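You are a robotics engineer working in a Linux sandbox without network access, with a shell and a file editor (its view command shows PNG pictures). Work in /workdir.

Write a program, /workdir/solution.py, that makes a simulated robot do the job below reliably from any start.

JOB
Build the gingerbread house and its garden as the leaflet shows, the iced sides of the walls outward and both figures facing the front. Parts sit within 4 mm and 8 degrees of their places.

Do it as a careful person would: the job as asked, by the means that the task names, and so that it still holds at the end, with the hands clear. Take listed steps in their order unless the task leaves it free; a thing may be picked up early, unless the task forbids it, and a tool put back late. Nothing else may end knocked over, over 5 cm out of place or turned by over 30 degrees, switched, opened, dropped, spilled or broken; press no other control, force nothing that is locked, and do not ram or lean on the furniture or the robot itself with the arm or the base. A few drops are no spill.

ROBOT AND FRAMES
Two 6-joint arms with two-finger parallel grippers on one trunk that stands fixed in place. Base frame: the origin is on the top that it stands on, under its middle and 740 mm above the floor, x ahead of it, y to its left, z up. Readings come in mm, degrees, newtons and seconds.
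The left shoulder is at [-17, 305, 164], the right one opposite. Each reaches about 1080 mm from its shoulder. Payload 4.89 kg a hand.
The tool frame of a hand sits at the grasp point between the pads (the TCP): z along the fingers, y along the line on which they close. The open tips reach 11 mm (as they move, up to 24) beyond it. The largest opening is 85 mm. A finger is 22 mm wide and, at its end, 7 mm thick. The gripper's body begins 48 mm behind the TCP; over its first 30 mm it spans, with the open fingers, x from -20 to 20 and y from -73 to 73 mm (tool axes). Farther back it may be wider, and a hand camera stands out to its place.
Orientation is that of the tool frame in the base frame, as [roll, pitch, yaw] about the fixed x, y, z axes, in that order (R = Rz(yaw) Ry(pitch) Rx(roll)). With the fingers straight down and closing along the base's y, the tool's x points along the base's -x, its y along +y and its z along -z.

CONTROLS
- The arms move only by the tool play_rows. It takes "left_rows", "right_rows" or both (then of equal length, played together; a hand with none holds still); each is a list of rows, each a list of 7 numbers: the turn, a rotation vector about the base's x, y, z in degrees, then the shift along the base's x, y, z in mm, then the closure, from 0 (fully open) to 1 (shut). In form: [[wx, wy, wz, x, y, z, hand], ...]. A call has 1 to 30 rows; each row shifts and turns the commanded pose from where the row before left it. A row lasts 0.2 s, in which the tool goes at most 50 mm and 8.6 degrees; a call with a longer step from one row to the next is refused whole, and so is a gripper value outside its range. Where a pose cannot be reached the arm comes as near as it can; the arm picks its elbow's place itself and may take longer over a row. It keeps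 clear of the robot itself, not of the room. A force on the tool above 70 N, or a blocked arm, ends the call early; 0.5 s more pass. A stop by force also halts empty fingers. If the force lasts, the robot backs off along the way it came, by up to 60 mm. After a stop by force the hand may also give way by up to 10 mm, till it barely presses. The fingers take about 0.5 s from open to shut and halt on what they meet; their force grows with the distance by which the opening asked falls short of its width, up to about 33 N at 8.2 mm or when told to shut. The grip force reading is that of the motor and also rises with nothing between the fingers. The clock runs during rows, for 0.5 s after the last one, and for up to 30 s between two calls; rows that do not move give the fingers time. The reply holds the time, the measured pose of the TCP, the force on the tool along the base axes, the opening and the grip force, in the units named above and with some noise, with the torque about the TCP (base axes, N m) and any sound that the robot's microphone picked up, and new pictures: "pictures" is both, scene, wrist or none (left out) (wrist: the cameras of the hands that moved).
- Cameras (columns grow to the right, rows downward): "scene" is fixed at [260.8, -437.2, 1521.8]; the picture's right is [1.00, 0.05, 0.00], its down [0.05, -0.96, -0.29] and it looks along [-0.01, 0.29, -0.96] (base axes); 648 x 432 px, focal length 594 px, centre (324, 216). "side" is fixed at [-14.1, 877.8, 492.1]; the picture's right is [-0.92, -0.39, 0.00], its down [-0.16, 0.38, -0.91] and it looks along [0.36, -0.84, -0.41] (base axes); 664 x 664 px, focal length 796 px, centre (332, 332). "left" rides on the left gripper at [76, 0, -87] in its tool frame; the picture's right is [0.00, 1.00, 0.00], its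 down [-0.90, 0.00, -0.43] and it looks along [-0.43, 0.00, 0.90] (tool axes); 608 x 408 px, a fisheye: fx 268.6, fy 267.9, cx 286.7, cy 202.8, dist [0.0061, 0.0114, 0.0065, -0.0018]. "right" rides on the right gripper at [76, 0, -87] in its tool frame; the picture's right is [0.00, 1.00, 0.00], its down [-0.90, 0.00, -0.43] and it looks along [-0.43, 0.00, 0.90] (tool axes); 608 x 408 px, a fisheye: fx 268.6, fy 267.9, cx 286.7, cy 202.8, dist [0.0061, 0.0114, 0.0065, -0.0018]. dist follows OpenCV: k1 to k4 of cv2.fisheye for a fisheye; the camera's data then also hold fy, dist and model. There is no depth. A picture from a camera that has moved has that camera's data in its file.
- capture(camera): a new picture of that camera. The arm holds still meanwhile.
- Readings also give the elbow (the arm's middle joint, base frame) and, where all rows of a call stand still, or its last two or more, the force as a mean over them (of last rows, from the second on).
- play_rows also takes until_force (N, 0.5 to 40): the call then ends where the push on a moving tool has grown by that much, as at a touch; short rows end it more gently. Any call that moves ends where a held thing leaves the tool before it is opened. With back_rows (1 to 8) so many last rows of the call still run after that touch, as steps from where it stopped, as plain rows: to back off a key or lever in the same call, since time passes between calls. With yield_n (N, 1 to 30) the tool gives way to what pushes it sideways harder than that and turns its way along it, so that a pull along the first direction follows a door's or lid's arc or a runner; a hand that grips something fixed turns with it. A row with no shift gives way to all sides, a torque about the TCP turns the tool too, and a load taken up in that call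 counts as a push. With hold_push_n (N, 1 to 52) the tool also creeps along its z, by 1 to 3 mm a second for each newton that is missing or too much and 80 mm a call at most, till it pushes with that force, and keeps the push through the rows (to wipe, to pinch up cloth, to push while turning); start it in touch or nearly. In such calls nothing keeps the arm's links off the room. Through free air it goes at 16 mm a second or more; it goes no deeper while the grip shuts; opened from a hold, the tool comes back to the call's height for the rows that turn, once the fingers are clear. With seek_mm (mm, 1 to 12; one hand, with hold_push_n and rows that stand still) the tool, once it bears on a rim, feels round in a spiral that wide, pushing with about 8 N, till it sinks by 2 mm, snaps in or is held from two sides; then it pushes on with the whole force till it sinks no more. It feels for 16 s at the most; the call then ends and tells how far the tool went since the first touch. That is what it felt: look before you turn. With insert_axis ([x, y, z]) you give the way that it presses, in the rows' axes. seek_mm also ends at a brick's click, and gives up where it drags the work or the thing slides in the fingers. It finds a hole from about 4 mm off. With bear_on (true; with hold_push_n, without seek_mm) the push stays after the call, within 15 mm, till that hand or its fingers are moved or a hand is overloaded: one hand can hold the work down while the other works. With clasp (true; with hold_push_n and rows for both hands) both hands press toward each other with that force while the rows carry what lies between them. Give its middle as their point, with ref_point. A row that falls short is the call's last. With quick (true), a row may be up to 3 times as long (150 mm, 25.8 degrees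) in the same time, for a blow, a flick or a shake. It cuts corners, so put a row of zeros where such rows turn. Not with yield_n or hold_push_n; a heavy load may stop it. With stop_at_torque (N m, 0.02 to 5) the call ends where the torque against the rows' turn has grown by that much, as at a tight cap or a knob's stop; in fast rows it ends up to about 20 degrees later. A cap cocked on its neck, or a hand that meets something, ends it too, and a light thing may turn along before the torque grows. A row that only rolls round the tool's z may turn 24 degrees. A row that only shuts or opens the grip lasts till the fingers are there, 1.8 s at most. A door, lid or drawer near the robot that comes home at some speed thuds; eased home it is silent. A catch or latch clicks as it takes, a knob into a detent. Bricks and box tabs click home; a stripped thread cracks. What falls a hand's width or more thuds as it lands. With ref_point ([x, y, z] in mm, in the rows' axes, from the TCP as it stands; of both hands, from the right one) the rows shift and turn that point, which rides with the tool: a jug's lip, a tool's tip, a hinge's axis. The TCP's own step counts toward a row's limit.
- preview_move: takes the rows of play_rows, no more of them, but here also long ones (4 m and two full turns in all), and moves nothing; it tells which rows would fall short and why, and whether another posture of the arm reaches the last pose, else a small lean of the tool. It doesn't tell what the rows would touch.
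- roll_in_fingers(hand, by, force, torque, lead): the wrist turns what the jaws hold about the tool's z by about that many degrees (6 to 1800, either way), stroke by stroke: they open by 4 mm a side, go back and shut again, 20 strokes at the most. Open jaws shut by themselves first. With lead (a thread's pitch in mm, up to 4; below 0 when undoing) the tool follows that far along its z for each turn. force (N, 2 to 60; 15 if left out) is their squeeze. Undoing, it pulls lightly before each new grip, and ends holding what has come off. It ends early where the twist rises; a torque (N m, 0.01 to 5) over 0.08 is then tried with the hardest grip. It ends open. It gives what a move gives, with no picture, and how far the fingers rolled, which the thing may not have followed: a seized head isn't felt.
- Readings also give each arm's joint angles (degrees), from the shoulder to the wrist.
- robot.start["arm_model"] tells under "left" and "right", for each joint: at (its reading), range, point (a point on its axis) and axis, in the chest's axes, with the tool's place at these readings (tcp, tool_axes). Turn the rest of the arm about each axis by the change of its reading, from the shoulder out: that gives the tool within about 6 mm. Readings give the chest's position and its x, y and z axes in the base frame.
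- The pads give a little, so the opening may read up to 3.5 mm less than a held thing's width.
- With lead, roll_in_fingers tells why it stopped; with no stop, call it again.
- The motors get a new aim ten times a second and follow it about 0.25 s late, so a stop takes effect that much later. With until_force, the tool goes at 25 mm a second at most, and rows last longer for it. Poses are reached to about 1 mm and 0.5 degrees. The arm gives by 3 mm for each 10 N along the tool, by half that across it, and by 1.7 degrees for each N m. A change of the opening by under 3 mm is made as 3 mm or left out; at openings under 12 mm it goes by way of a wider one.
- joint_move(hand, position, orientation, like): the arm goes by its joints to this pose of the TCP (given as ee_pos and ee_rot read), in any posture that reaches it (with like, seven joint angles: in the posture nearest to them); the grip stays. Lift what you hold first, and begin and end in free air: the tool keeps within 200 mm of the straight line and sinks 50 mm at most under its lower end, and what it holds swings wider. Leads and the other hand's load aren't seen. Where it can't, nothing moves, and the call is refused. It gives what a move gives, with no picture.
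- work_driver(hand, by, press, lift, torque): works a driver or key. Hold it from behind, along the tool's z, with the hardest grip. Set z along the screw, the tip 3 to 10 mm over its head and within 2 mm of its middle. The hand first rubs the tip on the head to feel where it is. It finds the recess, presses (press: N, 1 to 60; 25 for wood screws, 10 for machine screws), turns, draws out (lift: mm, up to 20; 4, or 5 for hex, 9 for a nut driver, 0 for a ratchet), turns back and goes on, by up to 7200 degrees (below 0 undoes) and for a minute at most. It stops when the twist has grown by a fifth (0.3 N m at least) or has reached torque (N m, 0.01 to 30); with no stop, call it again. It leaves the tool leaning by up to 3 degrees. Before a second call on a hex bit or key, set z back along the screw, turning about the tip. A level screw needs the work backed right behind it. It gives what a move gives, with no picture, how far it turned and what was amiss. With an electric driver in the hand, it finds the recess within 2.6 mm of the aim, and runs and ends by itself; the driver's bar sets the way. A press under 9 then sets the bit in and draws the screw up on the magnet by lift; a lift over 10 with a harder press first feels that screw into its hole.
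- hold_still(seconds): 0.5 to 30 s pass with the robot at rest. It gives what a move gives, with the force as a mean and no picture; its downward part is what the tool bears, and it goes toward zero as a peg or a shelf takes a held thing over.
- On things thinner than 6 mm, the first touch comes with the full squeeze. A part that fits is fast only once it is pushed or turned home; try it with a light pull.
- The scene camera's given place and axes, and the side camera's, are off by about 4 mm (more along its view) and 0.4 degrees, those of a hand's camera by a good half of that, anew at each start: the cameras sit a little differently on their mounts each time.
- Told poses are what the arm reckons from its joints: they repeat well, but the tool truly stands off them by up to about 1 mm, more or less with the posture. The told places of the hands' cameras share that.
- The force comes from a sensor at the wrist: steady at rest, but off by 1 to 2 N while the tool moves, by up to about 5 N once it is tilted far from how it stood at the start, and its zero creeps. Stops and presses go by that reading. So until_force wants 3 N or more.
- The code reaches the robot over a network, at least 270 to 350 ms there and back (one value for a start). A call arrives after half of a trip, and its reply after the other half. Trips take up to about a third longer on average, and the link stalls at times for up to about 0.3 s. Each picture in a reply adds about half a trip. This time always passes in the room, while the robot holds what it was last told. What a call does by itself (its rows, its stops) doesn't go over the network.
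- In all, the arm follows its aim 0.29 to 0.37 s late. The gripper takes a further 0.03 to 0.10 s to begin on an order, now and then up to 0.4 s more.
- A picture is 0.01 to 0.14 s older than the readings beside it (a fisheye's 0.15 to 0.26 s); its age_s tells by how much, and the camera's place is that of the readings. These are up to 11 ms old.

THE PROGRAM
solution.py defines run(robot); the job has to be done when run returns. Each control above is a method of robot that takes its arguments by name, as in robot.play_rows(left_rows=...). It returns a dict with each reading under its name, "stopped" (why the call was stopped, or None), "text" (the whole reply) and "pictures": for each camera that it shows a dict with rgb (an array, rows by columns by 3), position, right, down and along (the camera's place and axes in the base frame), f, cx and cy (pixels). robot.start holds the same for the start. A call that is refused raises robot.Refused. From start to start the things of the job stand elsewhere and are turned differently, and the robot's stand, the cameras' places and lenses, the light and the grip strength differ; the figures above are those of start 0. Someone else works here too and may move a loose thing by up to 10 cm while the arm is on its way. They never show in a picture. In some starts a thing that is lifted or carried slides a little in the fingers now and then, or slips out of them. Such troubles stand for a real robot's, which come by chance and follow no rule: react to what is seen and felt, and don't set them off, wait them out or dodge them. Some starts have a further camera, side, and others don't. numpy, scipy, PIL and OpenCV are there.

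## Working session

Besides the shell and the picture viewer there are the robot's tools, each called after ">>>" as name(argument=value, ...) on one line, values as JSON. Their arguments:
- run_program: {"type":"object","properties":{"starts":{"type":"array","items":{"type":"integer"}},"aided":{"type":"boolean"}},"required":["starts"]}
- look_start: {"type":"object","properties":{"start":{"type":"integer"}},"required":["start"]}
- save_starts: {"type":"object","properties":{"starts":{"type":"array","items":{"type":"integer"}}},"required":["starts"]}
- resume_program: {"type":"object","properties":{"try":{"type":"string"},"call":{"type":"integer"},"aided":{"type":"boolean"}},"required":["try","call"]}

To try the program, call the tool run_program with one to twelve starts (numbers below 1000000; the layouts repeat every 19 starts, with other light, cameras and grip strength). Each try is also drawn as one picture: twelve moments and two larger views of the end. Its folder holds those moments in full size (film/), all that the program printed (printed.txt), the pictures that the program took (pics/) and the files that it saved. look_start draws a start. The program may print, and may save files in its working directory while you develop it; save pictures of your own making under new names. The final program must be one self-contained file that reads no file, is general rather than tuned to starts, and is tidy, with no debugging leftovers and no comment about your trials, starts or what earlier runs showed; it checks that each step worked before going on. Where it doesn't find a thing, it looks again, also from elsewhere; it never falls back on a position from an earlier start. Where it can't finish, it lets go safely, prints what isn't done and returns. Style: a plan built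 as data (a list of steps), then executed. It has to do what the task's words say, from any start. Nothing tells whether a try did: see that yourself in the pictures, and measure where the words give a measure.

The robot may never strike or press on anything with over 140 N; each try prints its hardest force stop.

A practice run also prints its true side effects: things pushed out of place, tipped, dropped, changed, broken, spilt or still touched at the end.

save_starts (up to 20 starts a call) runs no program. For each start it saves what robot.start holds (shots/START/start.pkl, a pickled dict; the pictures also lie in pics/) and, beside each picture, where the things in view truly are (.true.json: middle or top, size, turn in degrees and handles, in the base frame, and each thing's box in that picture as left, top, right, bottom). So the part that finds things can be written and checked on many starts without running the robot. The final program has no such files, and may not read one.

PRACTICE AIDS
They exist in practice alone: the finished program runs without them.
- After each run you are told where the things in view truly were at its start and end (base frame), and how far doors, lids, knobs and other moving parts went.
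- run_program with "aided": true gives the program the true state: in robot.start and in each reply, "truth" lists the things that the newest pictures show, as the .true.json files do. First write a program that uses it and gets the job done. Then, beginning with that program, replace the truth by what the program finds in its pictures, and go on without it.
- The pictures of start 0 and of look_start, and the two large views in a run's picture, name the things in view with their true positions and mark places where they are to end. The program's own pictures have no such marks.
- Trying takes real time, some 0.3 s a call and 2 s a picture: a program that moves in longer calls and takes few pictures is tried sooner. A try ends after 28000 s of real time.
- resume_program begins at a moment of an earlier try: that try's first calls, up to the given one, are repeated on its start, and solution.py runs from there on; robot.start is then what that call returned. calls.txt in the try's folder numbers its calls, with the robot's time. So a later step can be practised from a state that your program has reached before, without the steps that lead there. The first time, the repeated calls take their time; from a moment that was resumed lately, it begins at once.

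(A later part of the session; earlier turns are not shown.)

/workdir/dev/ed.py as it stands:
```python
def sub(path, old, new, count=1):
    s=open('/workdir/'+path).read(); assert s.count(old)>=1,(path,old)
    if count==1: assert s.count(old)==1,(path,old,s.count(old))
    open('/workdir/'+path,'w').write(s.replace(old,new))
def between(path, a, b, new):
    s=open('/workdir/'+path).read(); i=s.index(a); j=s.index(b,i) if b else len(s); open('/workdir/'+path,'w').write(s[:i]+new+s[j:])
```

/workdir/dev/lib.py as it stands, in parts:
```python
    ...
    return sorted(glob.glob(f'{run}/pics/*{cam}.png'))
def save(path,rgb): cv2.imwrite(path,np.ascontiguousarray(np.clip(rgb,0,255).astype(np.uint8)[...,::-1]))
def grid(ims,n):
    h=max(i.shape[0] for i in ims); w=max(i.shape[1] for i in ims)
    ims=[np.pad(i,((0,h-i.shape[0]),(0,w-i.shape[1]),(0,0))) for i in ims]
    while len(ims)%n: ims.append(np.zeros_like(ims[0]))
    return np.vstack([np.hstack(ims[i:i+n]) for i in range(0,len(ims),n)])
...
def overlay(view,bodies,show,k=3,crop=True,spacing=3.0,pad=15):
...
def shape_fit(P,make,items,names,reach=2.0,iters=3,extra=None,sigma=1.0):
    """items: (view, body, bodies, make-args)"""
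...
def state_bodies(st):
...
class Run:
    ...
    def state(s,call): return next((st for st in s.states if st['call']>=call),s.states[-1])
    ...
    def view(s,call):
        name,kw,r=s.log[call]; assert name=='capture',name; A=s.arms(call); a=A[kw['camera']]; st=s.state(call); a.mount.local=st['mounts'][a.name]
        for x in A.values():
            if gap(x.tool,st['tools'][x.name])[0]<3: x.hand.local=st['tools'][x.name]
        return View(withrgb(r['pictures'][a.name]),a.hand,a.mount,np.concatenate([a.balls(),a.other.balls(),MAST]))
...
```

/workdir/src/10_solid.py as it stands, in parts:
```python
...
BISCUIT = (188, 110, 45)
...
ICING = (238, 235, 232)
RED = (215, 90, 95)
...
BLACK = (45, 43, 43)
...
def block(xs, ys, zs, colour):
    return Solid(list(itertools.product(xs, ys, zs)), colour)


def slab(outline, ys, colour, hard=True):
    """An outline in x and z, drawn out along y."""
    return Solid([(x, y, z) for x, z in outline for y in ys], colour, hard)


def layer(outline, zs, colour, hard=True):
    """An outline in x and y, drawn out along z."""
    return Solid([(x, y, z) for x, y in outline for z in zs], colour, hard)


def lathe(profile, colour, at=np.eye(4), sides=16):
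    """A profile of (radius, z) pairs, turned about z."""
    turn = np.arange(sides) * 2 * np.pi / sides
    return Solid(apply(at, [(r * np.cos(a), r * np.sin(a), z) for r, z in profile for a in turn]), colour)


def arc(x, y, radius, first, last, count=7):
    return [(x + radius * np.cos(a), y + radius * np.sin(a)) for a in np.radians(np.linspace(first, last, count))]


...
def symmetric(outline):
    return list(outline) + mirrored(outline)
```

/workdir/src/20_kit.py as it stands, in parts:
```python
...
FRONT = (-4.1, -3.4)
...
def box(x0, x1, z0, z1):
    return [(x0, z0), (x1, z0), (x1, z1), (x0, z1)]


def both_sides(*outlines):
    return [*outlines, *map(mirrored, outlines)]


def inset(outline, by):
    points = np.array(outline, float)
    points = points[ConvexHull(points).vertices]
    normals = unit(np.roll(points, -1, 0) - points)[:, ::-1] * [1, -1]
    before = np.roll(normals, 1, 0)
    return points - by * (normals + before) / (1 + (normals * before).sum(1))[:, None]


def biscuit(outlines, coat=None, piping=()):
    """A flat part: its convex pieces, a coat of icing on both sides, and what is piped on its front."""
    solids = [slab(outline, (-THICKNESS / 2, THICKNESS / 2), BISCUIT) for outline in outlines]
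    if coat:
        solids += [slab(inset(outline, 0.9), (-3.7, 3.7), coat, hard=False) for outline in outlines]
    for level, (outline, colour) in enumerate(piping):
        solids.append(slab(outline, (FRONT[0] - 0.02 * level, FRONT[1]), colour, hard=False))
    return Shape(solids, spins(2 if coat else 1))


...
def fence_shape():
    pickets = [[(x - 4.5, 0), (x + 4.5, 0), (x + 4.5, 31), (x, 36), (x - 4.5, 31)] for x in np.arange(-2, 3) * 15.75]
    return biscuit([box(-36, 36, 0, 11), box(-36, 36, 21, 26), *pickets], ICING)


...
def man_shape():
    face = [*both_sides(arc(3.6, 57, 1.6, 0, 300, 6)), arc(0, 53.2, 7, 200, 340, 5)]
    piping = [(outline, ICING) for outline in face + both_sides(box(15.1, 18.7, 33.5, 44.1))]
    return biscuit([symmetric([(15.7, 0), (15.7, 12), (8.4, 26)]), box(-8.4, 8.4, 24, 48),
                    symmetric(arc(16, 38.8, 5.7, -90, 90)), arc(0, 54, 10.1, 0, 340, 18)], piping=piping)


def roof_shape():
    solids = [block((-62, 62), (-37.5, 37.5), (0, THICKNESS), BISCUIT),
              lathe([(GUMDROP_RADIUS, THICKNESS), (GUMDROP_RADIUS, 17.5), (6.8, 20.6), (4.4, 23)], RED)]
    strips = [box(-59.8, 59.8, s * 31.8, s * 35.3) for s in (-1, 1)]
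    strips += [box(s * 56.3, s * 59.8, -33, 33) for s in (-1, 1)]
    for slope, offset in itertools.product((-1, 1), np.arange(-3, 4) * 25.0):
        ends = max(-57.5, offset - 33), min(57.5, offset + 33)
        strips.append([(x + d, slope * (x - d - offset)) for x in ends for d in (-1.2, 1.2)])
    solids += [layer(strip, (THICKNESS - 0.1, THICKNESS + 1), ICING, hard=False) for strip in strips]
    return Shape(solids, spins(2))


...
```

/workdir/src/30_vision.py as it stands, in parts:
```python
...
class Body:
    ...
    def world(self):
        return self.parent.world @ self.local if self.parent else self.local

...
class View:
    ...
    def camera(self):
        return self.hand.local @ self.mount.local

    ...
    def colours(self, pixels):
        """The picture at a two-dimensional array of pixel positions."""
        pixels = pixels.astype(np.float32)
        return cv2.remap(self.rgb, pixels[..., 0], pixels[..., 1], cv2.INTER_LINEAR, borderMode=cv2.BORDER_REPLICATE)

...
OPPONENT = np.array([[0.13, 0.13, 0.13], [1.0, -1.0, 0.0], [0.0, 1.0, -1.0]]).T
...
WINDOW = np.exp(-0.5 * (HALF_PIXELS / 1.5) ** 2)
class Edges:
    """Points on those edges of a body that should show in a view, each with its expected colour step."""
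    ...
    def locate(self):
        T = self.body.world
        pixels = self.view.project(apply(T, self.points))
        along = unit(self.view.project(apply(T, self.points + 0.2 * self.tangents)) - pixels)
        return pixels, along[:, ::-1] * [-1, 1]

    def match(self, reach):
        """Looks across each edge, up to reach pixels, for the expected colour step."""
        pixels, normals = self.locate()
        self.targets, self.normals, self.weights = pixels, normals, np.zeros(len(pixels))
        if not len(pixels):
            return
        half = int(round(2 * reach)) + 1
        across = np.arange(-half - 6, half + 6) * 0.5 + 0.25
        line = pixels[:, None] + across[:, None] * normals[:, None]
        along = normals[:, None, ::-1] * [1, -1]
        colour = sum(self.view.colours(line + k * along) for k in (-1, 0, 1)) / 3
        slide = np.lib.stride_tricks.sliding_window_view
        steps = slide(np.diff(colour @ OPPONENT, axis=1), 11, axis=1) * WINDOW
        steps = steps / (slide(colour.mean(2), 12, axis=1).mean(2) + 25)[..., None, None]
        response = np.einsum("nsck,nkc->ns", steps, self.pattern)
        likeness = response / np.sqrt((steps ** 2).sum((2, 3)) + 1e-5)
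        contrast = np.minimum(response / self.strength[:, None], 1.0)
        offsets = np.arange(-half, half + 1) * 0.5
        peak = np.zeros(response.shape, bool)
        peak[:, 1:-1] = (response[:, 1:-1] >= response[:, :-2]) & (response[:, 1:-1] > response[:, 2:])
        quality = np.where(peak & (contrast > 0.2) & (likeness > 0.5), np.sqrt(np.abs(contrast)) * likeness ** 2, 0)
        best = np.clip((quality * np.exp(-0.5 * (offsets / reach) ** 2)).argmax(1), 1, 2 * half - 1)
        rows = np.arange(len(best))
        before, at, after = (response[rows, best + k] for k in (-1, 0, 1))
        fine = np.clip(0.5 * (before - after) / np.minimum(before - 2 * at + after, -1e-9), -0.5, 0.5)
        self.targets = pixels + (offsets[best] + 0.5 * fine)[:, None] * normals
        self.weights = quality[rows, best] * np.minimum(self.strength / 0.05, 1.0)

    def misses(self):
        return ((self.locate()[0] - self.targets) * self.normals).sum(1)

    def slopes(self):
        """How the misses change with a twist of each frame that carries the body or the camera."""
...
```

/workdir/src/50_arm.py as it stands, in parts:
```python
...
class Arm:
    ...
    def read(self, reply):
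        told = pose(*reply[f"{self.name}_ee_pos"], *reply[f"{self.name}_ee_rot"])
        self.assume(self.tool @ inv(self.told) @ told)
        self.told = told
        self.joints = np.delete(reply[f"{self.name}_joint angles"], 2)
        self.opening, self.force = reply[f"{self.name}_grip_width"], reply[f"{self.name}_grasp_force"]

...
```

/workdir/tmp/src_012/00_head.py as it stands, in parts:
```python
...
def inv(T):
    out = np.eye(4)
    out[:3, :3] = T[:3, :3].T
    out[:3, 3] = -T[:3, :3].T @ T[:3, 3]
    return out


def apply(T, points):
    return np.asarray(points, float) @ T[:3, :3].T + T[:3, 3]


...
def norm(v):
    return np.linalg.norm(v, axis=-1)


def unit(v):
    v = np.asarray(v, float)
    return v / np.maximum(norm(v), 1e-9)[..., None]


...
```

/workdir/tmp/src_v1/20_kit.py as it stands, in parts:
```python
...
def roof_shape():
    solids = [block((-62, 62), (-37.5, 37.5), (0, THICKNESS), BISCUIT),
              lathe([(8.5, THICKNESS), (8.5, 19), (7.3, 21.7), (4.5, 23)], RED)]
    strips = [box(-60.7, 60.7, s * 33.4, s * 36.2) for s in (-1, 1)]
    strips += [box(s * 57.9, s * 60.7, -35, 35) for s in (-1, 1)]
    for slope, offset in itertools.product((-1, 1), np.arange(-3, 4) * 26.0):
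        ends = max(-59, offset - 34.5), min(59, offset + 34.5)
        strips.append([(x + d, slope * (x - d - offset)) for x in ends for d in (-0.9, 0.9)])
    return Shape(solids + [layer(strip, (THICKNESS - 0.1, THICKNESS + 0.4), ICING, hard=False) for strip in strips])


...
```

View /workdir/tmp/a.png

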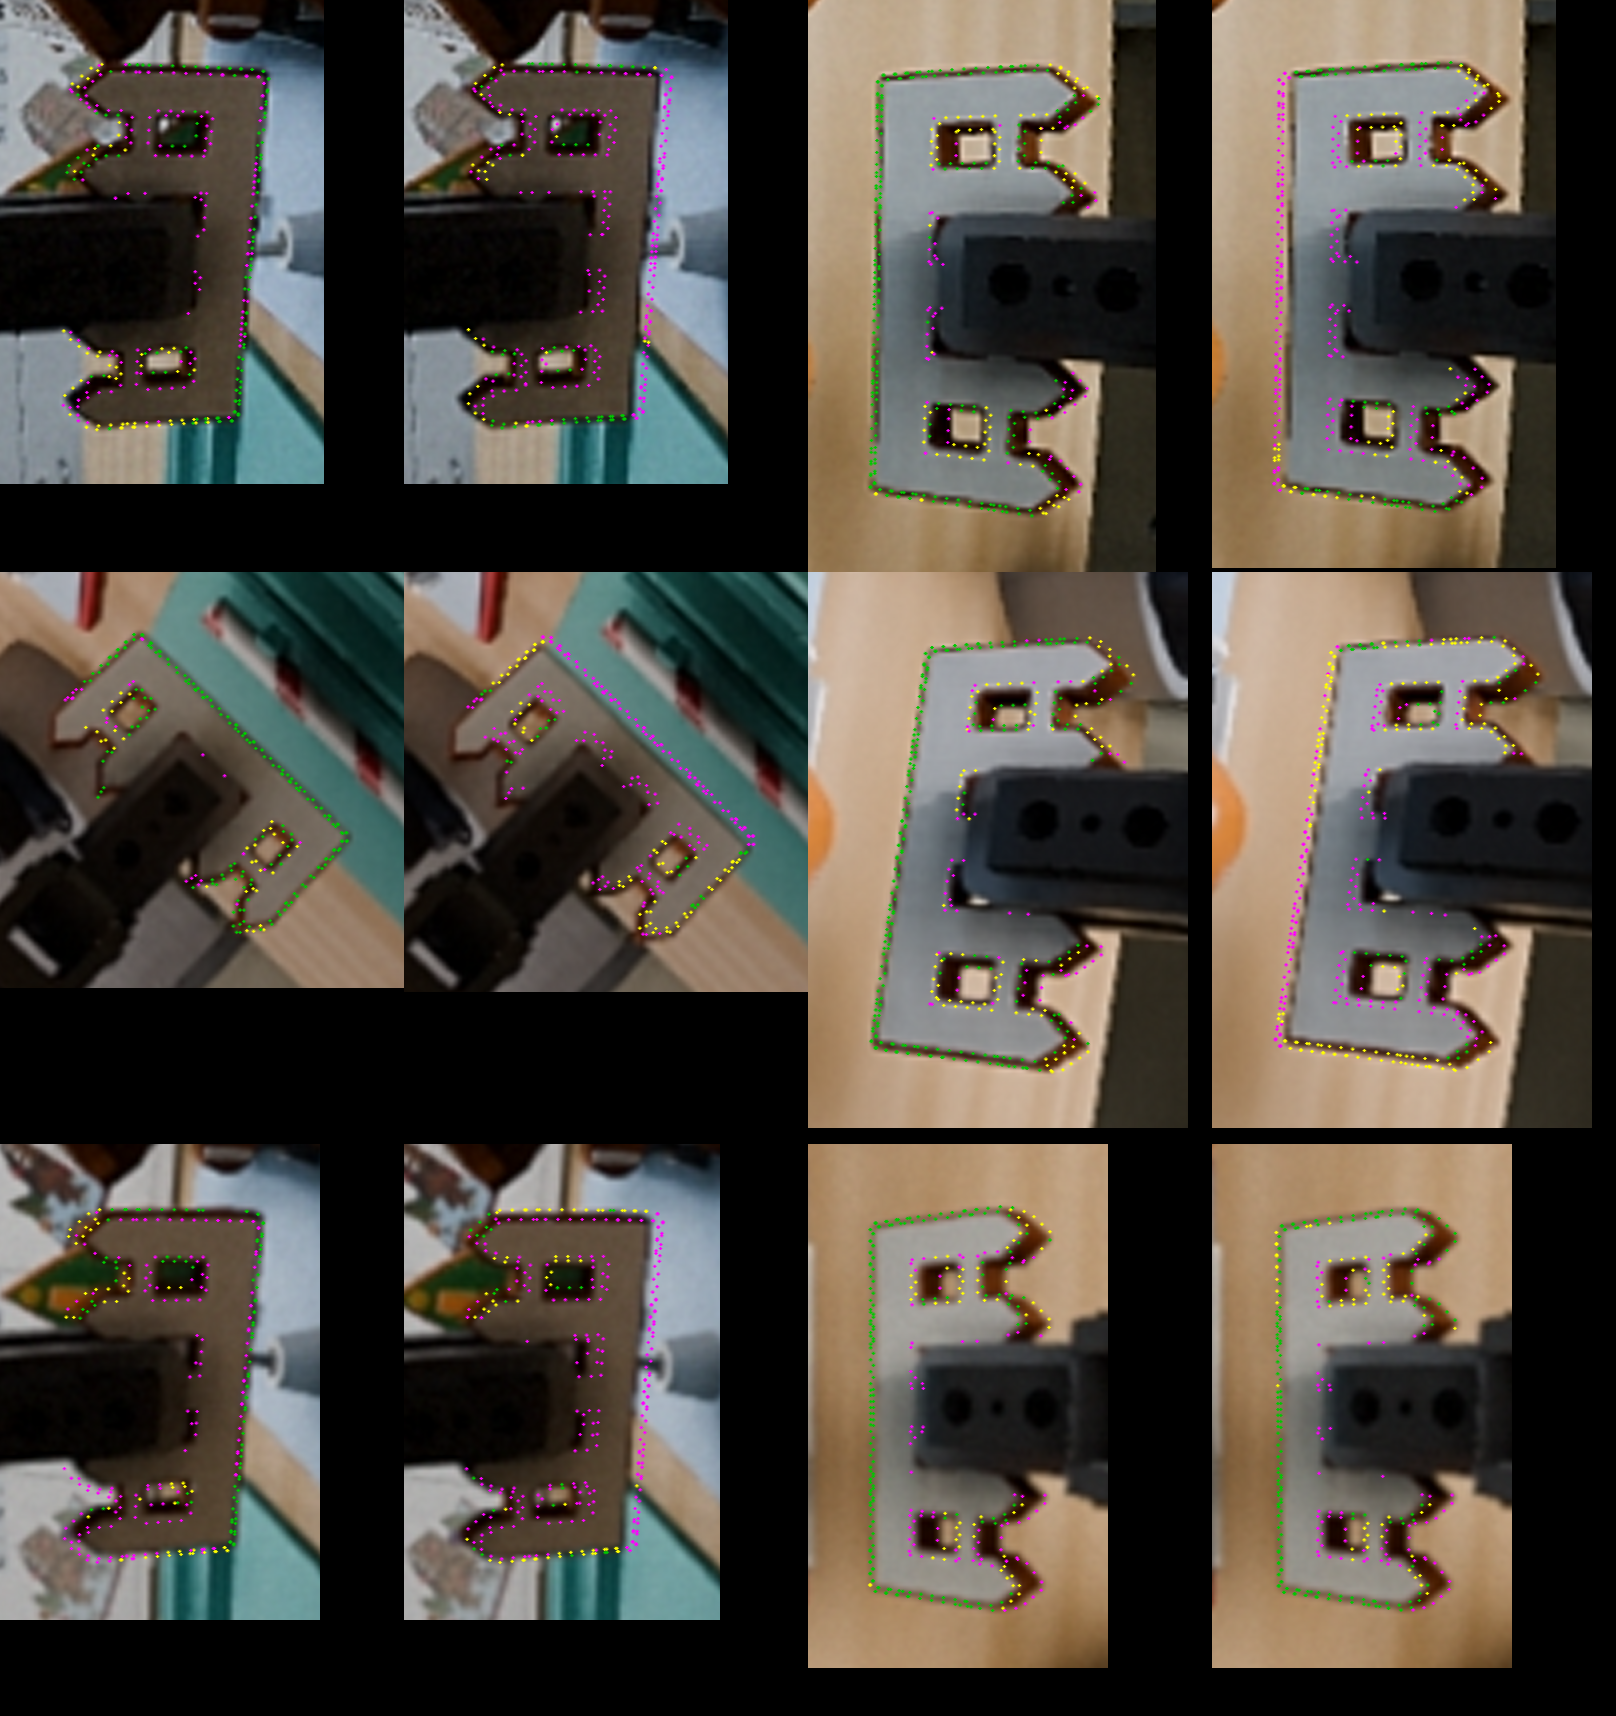

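```bash
cd /workdir; export OMP_NUM_THREADS=1; sed -n '/^def shape_fit/,/^def run3_views/p' dev/lib.py | cut -c1-220; sed -n '/^def items_for/,$p' dev/lib.py | cut -c1-220; grep -l shape_fit dev/*.py; cat dev/a11.py | cut -c1-260
```

```text
def shape_fit(P,make,items,names,reach=2.0,iters=3,extra=None,sigma=1.0):
    """items: (view, body, bodies, make-args)"""
    extra=extra or {}
    for it in range(iters+1):
        cache={}
        for v,b,bodies,arg in items:
            if arg not in cache:
                S=make(P,*arg); shape=Shape(S)
                cache[arg]=shape,np.array([(np.concatenate([t.points[s.edges[:,:2]] for s,t in zip(S,make({**P,n:P[n]+0.01},*arg))])-shape.ends)/0.01 for n in names])
            b.shape=cache[arg][0]
        if it==iters: break
        col={b:len(names)+6*i for i,b in enumerate(extra)}; N=len(names)+6*len(extra); Js=[];rs=[];ws=[]
        for v,b,bodies,arg in items:
            D=cache[arg][1]; e=Edges(v,b,bodies,3.0); e.match(reach); sl=e.slopes()
            d=D[:,e.edge,0]*(1-e.fraction[:,None])+D[:,e.edge,1]*e.fraction[:,None]
            J=np.zeros((len(e.points),N)); J[:,:len(names)]=np.einsum('pnk,nk->np',d,sl[0][1][:,:3])
            for l,j in sl:
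                if l in col: J[:,col[l]:col[l]+6]+=j
            Js.append(J);rs.append(e.misses());ws.append(e.weights)
        J=np.concatenate(Js);r=np.concatenate(rs);w=np.concatenate(ws); x=np.zeros(N)
        sp=np.maximum(np.concatenate([np.ones(len(names))*sigma,*extra.values()]),1e-4)
        for sc in (reach*.8,reach*.5,0.7,0.7):
            ww=w/(1+((r+J@x)/sc)**2)**2
            x=np.linalg.solve(J.T@(J*ww[:,None])+np.diag(sp**-2.),-J.T@(ww*r))
        for i,n in enumerate(names): P[n]+=x[i]
        for b in extra: b.local=b.local@twisted(x[col[b]:col[b]+6])
    print('fit',len(r),(w>0).mean().round(2),np.median(np.abs((r+J@x)[w>0])).round(3),{k:round(float(P[k]),1) for k in names})
def run3_views(idx):
def items_for(runs,name,limit={},pars=('board','tray'),dist=270,nominal=True,every=1,play=(0.6,0.3,0.2,0.3,0.1,0.3)):
    items=[]; extra={}
    for R in runs:
        shared={}
        for c,(nm,kw,r) in enumerate(R.log):
            if nm!='capture' or c>limit.get(R.dir.split('/')[-1],1e9): continue
            st=R.state(c)
            if st['call']-c>3 or st['call']<c: continue
            p=r['pictures'][kw['camera']]; eye=np.array(p['position']); v=None
            for k,(bn,T,par) in enumerate(st['bodies']):
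                d=apply(T,[0,0,20])-eye
                if bn==name and par in pars and norm(d)<dist and unit(d)@p['along']>0.6:
                    if v is None:
                        v=R.view(c); B=state_bodies(st); G=[b for b in B if b.name in('board','tray') and norm(b.world[:2,3]-T[:2,3])<200]
                        if G: fit([v],B,G,{v.hand:HAND_SLOP})
                    b=B[k]
                    if par=='board':
                        bd=next(x for x in B if x.name=='board'); s=min((s for s in PLAN if s.kind.name==name),key=lambda s:norm((bd.world@s.place)[:3,3]-T[:3,3]))
                        if nominal: b.local=bd.world@s.place
                    items.append((v,b,B,())); extra[b]=play
    items=items[::every]
    return items,{it[1]:extra[it[1]] for it in items}
dev/a11.py
dev/a7.py
dev/a9.py
dev/boardfit.py
dev/d7.py
dev/d8.py
dev/lib.py
dev/t11.py
dev/t12.py
dev/t2.py
dev/t3.py
exec(open('/workdir/dev/lib.py').read())
R=Run('007_start2'); st=R.state(145); A=R.arms(147); a=A['left']; a.mount.local=st['mounts']['left']; B=state_bodies(st)
b=min((b for b in B if 'roof' in b.name),key=lambda b:norm(b.world[:3,3]-a.tool[:3,3])); T0=b.local
n=(inv(b.world)@a.tool)[:3,1]; base=ROOF.shape.solids
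def make(P): 
    M=np.eye(3)+P['s']/100*np.outer(n,n)+P['u']/100*(np.eye(3)-np.outer(n,n)); c=np.array([0,0,11.5])
    return [Solid((s.points-c)@M+c,s.colour,s.hard) for s in base]
P=dict(s=0.,u=0.)
F=pics('/workdir/runs/009_start2','left')[-43:]
asks=(17.5,17,16.5,16.5,16,16,15.5,15.5,15,15,14.5,14.5,14,14,13.5,13,12,11,10,8,0)
for k in (0,12,20,24,25,28,29,30,31,34,35,38,39):
    a.opening=16; v=View(loadpic(F[k]),a.hand,a.mount,hand_balls(26 if k%2 else 16)@np.diag([1,1,1,1.]) if 0 else carried(a.tool[None],hand_balls(26 if k%2 else 16))[0])
    print(asks[k//2],'open' if k%2 else 'shut',end=' ')
    shape_fit(P,make,[(v,b,[b],())],['s','u'],reach=4,iters=4,extra={b:(2,2,.3,.3,.3,2)},sigma=3)
```

```bash
cd /workdir; export OMP_NUM_THREADS=1; cp -r src tmp/src_013; cat > dev/bias.py <<'E'
exec(open('/workdir/dev/lib.py').read())
# regress the misses on the polarity of the real picture, jointly with pose
for s in sys.argv[1:]:
    R=Run('013_start'+s); out={}
    caps=[c for c,(n,k,r) in enumerate(R.log) if n=='capture' and 0<=R.state(c)['call']-c<=1][6:120:6]
    for c in caps:
        v=R.view(c); B=state_bodies(R.state(c))
        for b in B:
            if norm(b.world[:3,3]-v.camera[:3,3])>280 or b.name=='leaflet': continue
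            e=Edges(v,b,B,4.0)
            if len(e.points)<40: continue
            e.match(2.0); px,nn=e.locate(); t=e.targets
            a,bb=(v.colours((t+k*nn)[:,None])[:,0].mean(1) for k in (-2.5,2.5)); pol=(bb-a)/(a+bb+50)
            J=np.c_[e.slopes()[0][1],pol]; r=e.misses(); w=e.weights/(1+(r/1.2)**2)**2
            N=J.T@(J*w[:,None])+np.diag([1,1,1,1,1,1,1e-6]); x=np.linalg.solve(N,J.T@(w*r)); out.setdefault(b.name[:5],[]).append((x[-1],1/np.linalg.inv(N)[-1,-1]))
    print(s,*[f'{k} {np.average(np.array(o)[:,0],weights=np.array(o)[:,1]):.2f}' for k,o in sorted(out.items())],sep=' | ')
E
python3 dev/bias.py 1 6 8 10
python3 - <<'E'
exec(open('/workdir/dev/ed.py').read())
sub('src/30_vision.py','''        steps = slide(np.diff(colour @ OPPONENT, axis=1), 11, axis=1) * WINDOW
        steps = steps / (slide(colour.mean(2), 12, axis=1).mean(2) + 25)[..., None, None]
        response = np.einsum("nsck,nkc->ns", steps, self.pattern)
        likeness = response / np.sqrt((steps ** 2).sum((2, 3)) + 1e-5)
        contrast = np.minimum(response / self.strength[:, None], 1.0)
''','''        steps = slide(np.diff(colour @ OPPONENT, axis=1), 11, axis=1) * WINDOW
        brightness = slide(colour.mean(2), 12, axis=1).mean(2) + 25
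        response = np.einsum("nsck,nkc->ns", steps, self.pattern)
        likeness = response / np.sqrt((steps ** 2).sum((2, 3)) + 1e-5 * brightness ** 2)
        contrast = np.minimum(response / brightness / self.strength[:, None], 1.0)
''')
E
python3 dev/bias.py 1 6 8 10
```

```text
1 | board 0.52 | candy 0.51 | forke 0.48 | gable 0.71 | point 0.58 | roof  -0.53 | tray 0.90 | wall 0.50
6 | board 0.77 | candy 0.12 | fence 1.13 | forke 0.91 | gable 1.06 | point 1.00 | roof  -0.52 | tray 1.10 | wall 0.39
8 | board 0.95 | candy 1.18 | forke 1.29 | gable 1.73 | point 0.80 | roof  -0.40 | snowm 0.58 | tray 0.82 | wall 0.78
10 | board 0.86 | candy 1.47 | fence 1.65 | forke 1.04 | gable 1.39 | point 1.15 | roof  -0.30 | tray 1.15 | wall 0.70
1 | board 0.24 | candy 0.18 | forke 0.12 | gable 0.32 | point 0.23 | roof  -0.92 | tray 0.65 | wall 0.01
6 | board 0.42 | candy -0.19 | fence 0.88 | forke 0.42 | gable 0.65 | point 0.52 | roof  -0.93 | tray 0.78 | wall -0.11
8 | board 0.53 | candy 0.57 | forke 0.70 | gable 1.13 | point 0.45 | roof  -0.85 | snowm 0.28 | tray 0.50 | wall 0.29
10 | board 0.43 | candy 0.88 | fence 1.15 | forke 0.49 | gable 0.90 | point 0.65 | roof  -0.78 | tray 0.81 | wall 0.17
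```

```bash
cd /workdir; export OMP_NUM_THREADS=1; cat > dev/fit2.py <<'E'
exec(open('/workdir/dev/lib.py').read())
runs=[Run('013_start'+s) for s in '1 2 5 6 9 10 15 7 8'.split()]
def items(name,n=24,hand=True):
    """pairs of views (all views of one state share the part's pose)"""
    out=[]
    for R in runs:
        for c,(nm,kw,r) in enumerate(R.log):
            if nm!='capture': continue
            st=R.state(c)
            if not 0<=st['call']-c<=1: continue
            eye=np.array(r['pictures'][kw['camera']]['position'])
            for k,(bn,T,par) in enumerate(st['bodies']):
                d=apply(T,[0,0,20])-eye
                if bn==name and norm(d)<260 and unit(d)@r['pictures'][kw['camera']]['along']>0.7 and par in(('hand',) if hand else ('board','tray',None)):
                    out.append((abs(unit(d)@T[:3,2 if 'roof' in name else 1])*200/norm(d),R,c,k))
    out.sort(key=lambda o:-o[0]); out=out[:3*n:3]; I=[]; X={}
    for q,R,c,k in out:
        B=state_bodies(R.state(c)); I.append((R.view(c),B[k],B,())); X[B[k]]=(2,0.5,2,0.5,2,0.5)
    return I,X
which=sys.argv[1]
if which=='fence':
    def make(P):
        pick=[[(x-P['pw'],0),(x+P['pw'],0),(x+P['pw'],P['sh']),(x,P['tip']),(x-P['pw'],P['sh'])] for x in np.arange(-2,3)*P['sp']]
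        O=[box(-35.9,35.9,0,P['r0']),box(-35.9,35.9,P['r1'],P['r2']),*pick]
        return [slab(o,(-3.5,3.5),BISCUIT) for o in O]+[slab(inset(o,P['ins']),(-3.7,3.7),ICING,hard=False) for o in O]
    P=dict(pw=4.5,sh=31,tip=36,sp=15.75,r0=11.5,r1=20.5,r2=25.5,ins=0.8); I,X=items('fence'); I2,X2=items('fence',12,False); I+=I2; X.update(X2)
if which=='snowman':
    def make(P):
        rounds=[arc(0,P['z1'],P['r1'],0,340,18),arc(0,P['z2'],P['r2'],0,340,18)]; hat=[box(-P['bw'],P['bw'],P['b0'],P['b1']),box(-P['hw'],P['hw'],54.5,P['top'])]
        O=[box(-P['fw'],P['fw'],0,P['fh']),*rounds,*hat]; pip=[(inset(o,P['ins']),ICING) for o in rounds]+[(inset(o,0.7),BLACK) for o in hat]+[(box(-10,10,P['s0'],P['s1']),RED)]
        return [slab(o,(-3.5,3.5),BISCUIT) for o in O]+[slab(o,(FRONT[0]-0.02*l,FRONT[1]),c,hard=False) for l,(o,c) in enumerate(pip)]
    P=dict(z1=23.2,r1=15.7,z2=45,r2=11.3,bw=9.9,b0=54,b1=57,hw=6.4,top=65,fw=15.8,fh=10.3,ins=.5,s0=33.7,s1=38.2); I,X=items('snowman',20); I2,X2=items('snowman',24,False); I+=I2; X.update(X2)
if which=='man':
    def make(P):
        face=[*both_sides(arc(3.6,57,1.6,0,300,6)),arc(0,53.2,7,200,340,5)]; pip=[(o,ICING) for o in face+both_sides(box(15.1,18.7,33.5,44.1))]
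        O=[symmetric([(P['fw'],0),(P['fw'],P['fh']),(P['ww'],P['wz'])]),box(-P['ww'],P['ww'],24,48),symmetric(arc(P['ax'],P['az'],P['ar'],-90,90)),arc(0,P['hz'],P['hr'],0,340,18)]
        return [slab(o,(-3.5,3.5),BISCUIT) for o in O]+[slab(o,(FRONT[0]-0.02*l,FRONT[1]),c,hard=False) for l,(o,c) in enumerate(pip)]
    P=dict(fw=15.7,fh=12,ww=8.4,wz=26,ax=16,az=38.8,ar=5.7,hz=54,hr=10.1); I,X=items('gingerbread man',20); I2,X2=items('gingerbread man',24,False); I+=I2; X.update(X2)
if which=='roof':
    def make(P):
        S=[block((-P['L'],P['L']),(-P['W'],P['W']),(0,7),BISCUIT),lathe([(P['g'],7),(P['g'],P['g1']),(P['r2'],P['g2']),(P['r3'],P['g3'])],RED)]
        strips=[box(-P['x1'],P['x1'],s*P['y0'],s*P['y1']) for s in(-1,1)]+[box(s*P['x0'],s*P['x1'],-33,33) for s in(-1,1)]
        for slope,offset in itertools.product((-1,1),np.arange(-3,4)*25.0):
            ends=max(-57.5,offset-33),min(57.5,offset+33); strips.append([(x+d*P['d'],slope*(x-d*P['d']-offset)) for x in ends for d in(-1,1)])
        return S+[layer(s,(6.9,8),ICING,hard=False) for s in strips]
    P=dict(L=62,W=37.5,g=8.3,g1=17.5,r2=6.8,g2=20.6,r3=4.4,g3=23,x0=56.3,x1=59.8,y0=31.8,y1=35.3,d=1.2); I,X=items('roof panel',14,False); X={b:(2,2,.3,.3,.3,2) for b in X}
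for rep in range(2): shape_fit(P,make,I,list(P),extra=X)
save('/workdir/tmp/a.png',grid([overlay(v,B,[b],k=4,pad=6) for v,b,B,_ in I[::len(I)//8+1]],4))
E
python3 dev/fit2.py fence
```

```text
fit 11518 0.76 0.188 {'pw': 4.7, 'sh': 29.7, 'tip': 35.5, 'sp': 15.5, 'r0': 11.3, 'r1': 20.1, 'r2': 25.6, 'ins': 0.6}
fit 11601 0.76 0.199 {'pw': 4.7, 'sh': 29.6, 'tip': 35.5, 'sp': 15.6, 'r0': 11.2, 'r1': 20.2, 'r2': 25.5, 'ins': 0.5}
```

View /workdir/tmp/a.png

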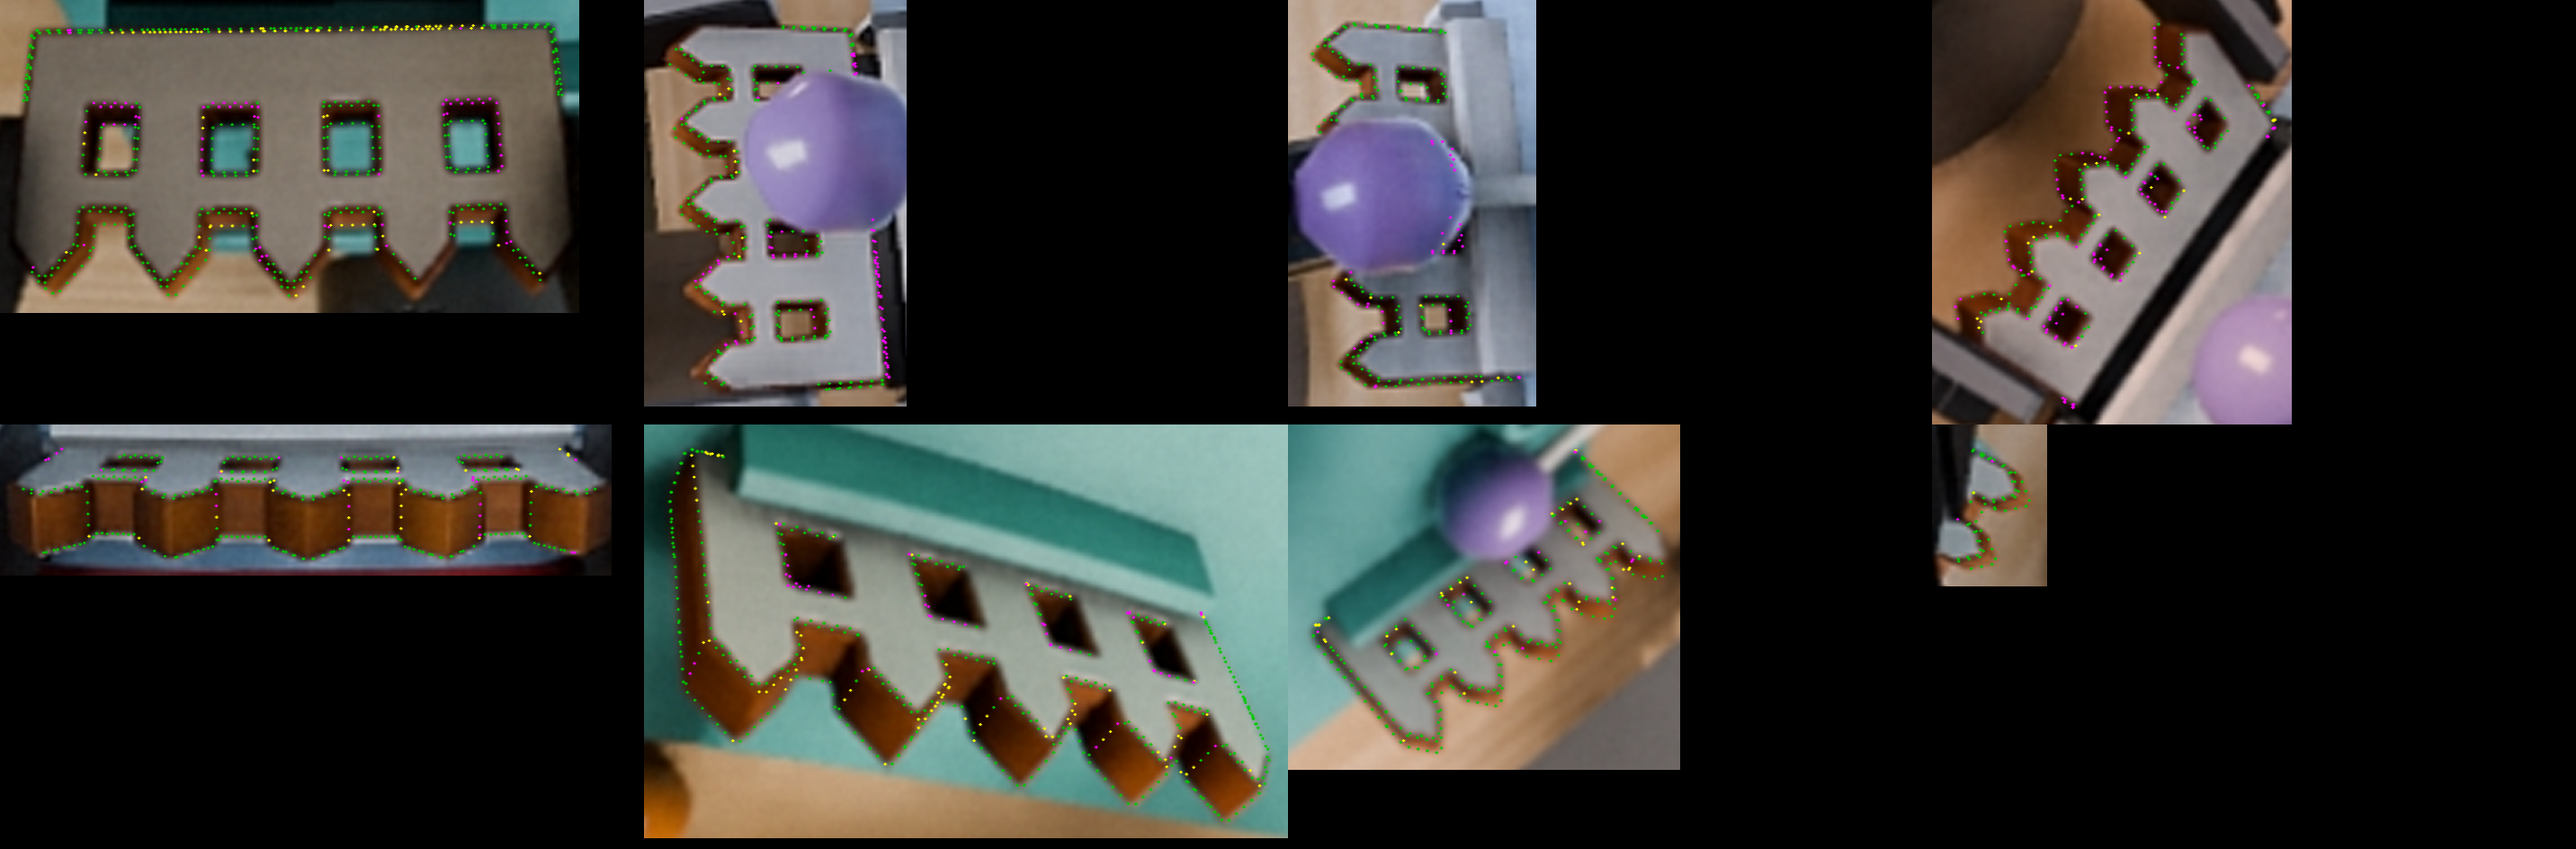

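```bash
cd /workdir; export OMP_NUM_THREADS=1; python3 dev/fit2.py man & (sleep 1; python3 dev/fit2.py roof); wait; python3 dev/fit2.py snowman; python3 -c "
import cv2; a=cv2.imread('/workdir/tmp/a.png'); cv2.imwrite('/workdir/tmp/a.png',cv2.resize(a,None,fx=.7,fy=.7,interpolation=cv2.INTER_AREA))"
```

```text
fit 4057 0.84 0.217 {'fw': 15.8, 'fh': 12.5, 'ww': 8.7, 'wz': 26.3, 'ax': 15.9, 'az': 38.9, 'ar': 5.9, 'hz': 54.1, 'hr': 10.3}
fit 4059 0.84 0.21 {'fw': 15.8, 'fh': 12.4, 'ww': 8.7, 'wz': 26.2, 'ax': 15.9, 'az': 38.9, 'ar': 5.9, 'hz': 54.1, 'hr': 10.3}
fit 27434 0.97 0.137 {'L': 61.9, 'W': 37.3, 'g': 8.5, 'g1': 16.2, 'r2': 7.4, 'g2': 19.3, 'r3': 5.5, 'g3': 21.1, 'x0': 56.6, 'x1': 59.4, 'y0': 32.2, 'y1': 35.0, 'd': 0.9}
fit 27691 0.96 0.138 {'L': 61.9, 'W': 37.3, 'g': 8.5, 'g1': 15.6, 'r2': 7.5, 'g2': 19.3, 'r3': 6.4, 'g3': 20.2, 'x0': 56.6, 'x1': 59.4, 'y0': 32.2, 'y1': 35.0, 'd': 0.9}
fit 2626 0.76 0.254 {'z1': 23.2, 'r1': 15.7, 'z2': 45.1, 'r2': 11.2, 'bw': 9.7, 'b0': 54.4, 'b1': 56.8, 'hw': 6.2, 'top': 64.7, 'fw': 15.9, 'fh': 10.6, 'ins': 0.6, 's0': 33.8, 's1': 38.1}
fit 2477 0.75 0.239 {'z1': 23.2, 'r1': 15.7, 'z2': 45.1, 'r2': 11.2, 'bw': 9.7, 'b0': 54.5, 'b1': 56.9, 'hw': 6.2, 'top': 64.7, 'fw': 15.9, 'fh': 10.6, 'ins': 1.0, 's0': 33.8, 's1': 38.1}
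```

View /workdir/tmp/a.png

```text
read_image /workdir/tmp/a.png failed: ret.returncode=1, ret.stderr=b'convert: the picture is 6810x2285 pixels; each side may be at most 4096\n'
```

```bash
cd /workdir; export OMP_NUM_THREADS=1; python3 - <<'E'
exec(open('/workdir/dev/ed.py').read())
sub('src/20_kit.py','''[[(x - 4.5, 0), (x + 4.5, 0), (x + 4.5, 31), (x, 36), (x - 4.5, 31)] for x in np.arange(-2, 3) * 15.75]
    return biscuit([box(-36, 36, 0, 11), box(-36, 36, 21, 26), *pickets], ICING)''','''[box(x - 4.7, x + 4.7, 0, 29.6) + [(x, 35.5)] for x in np.arange(-2, 3) * 15.6]
    return biscuit([box(-35.9, 35.9, 0, 11.2), box(-35.9, 35.9, 20.2, 25.5), *pickets], ICING)''')
sub('src/20_kit.py','slab(inset(outline, 0.9), (-3.7, 3.7)','slab(inset(outline, 0.6), (-3.7, 3.7)')
sub('src/20_kit.py','''symmetric([(15.7, 0), (15.7, 12), (8.4, 26)]), box(-8.4, 8.4, 24, 48),
                    symmetric(arc(16, 38.8, 5.7, -90, 90)), arc(0, 54, 10.1, 0, 340, 18)]''','''symmetric([(15.8, 0), (15.8, 12.4), (8.7, 26.2)]), box(-8.7, 8.7, 24, 48),
                    symmetric(arc(15.9, 38.9, 5.9, -90, 90)), arc(0, 54.1, 10.3, 0, 340, 18)]''')
sub('src/20_kit.py','''box(-59.8, 59.8, s * 31.8, s * 35.3)''','''box(-59.4, 59.4, s * 32.2, s * 35)''')
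sub('src/20_kit.py','''box(s * 56.3, s * 59.8, -33, 33)''','''box(s * 56.6, s * 59.4, -33, 33)''')
sub('src/20_kit.py','''for d in (-1.2, 1.2)''','''for d in (-0.9, 0.9)''')
sub('dev/lib.py','''def save(path,rgb): cv2''','''def save(path,rgb):
    k=min(1,1500/max(rgb.shape)); rgb=cv2.resize(rgb,None,fx=k,fy=k,interpolation=cv2.INTER_AREA) if k<1 else rgb
    cv2''')
E
python3 -c "
import cv2; a=cv2.imread('/workdir/tmp/a.png'); cv2.imwrite('/workdir/tmp/a.png',cv2.resize(a,None,fx=.25,fy=.25,interpolation=cv2.INTER_AREA))"
```

```text
(no output)
```

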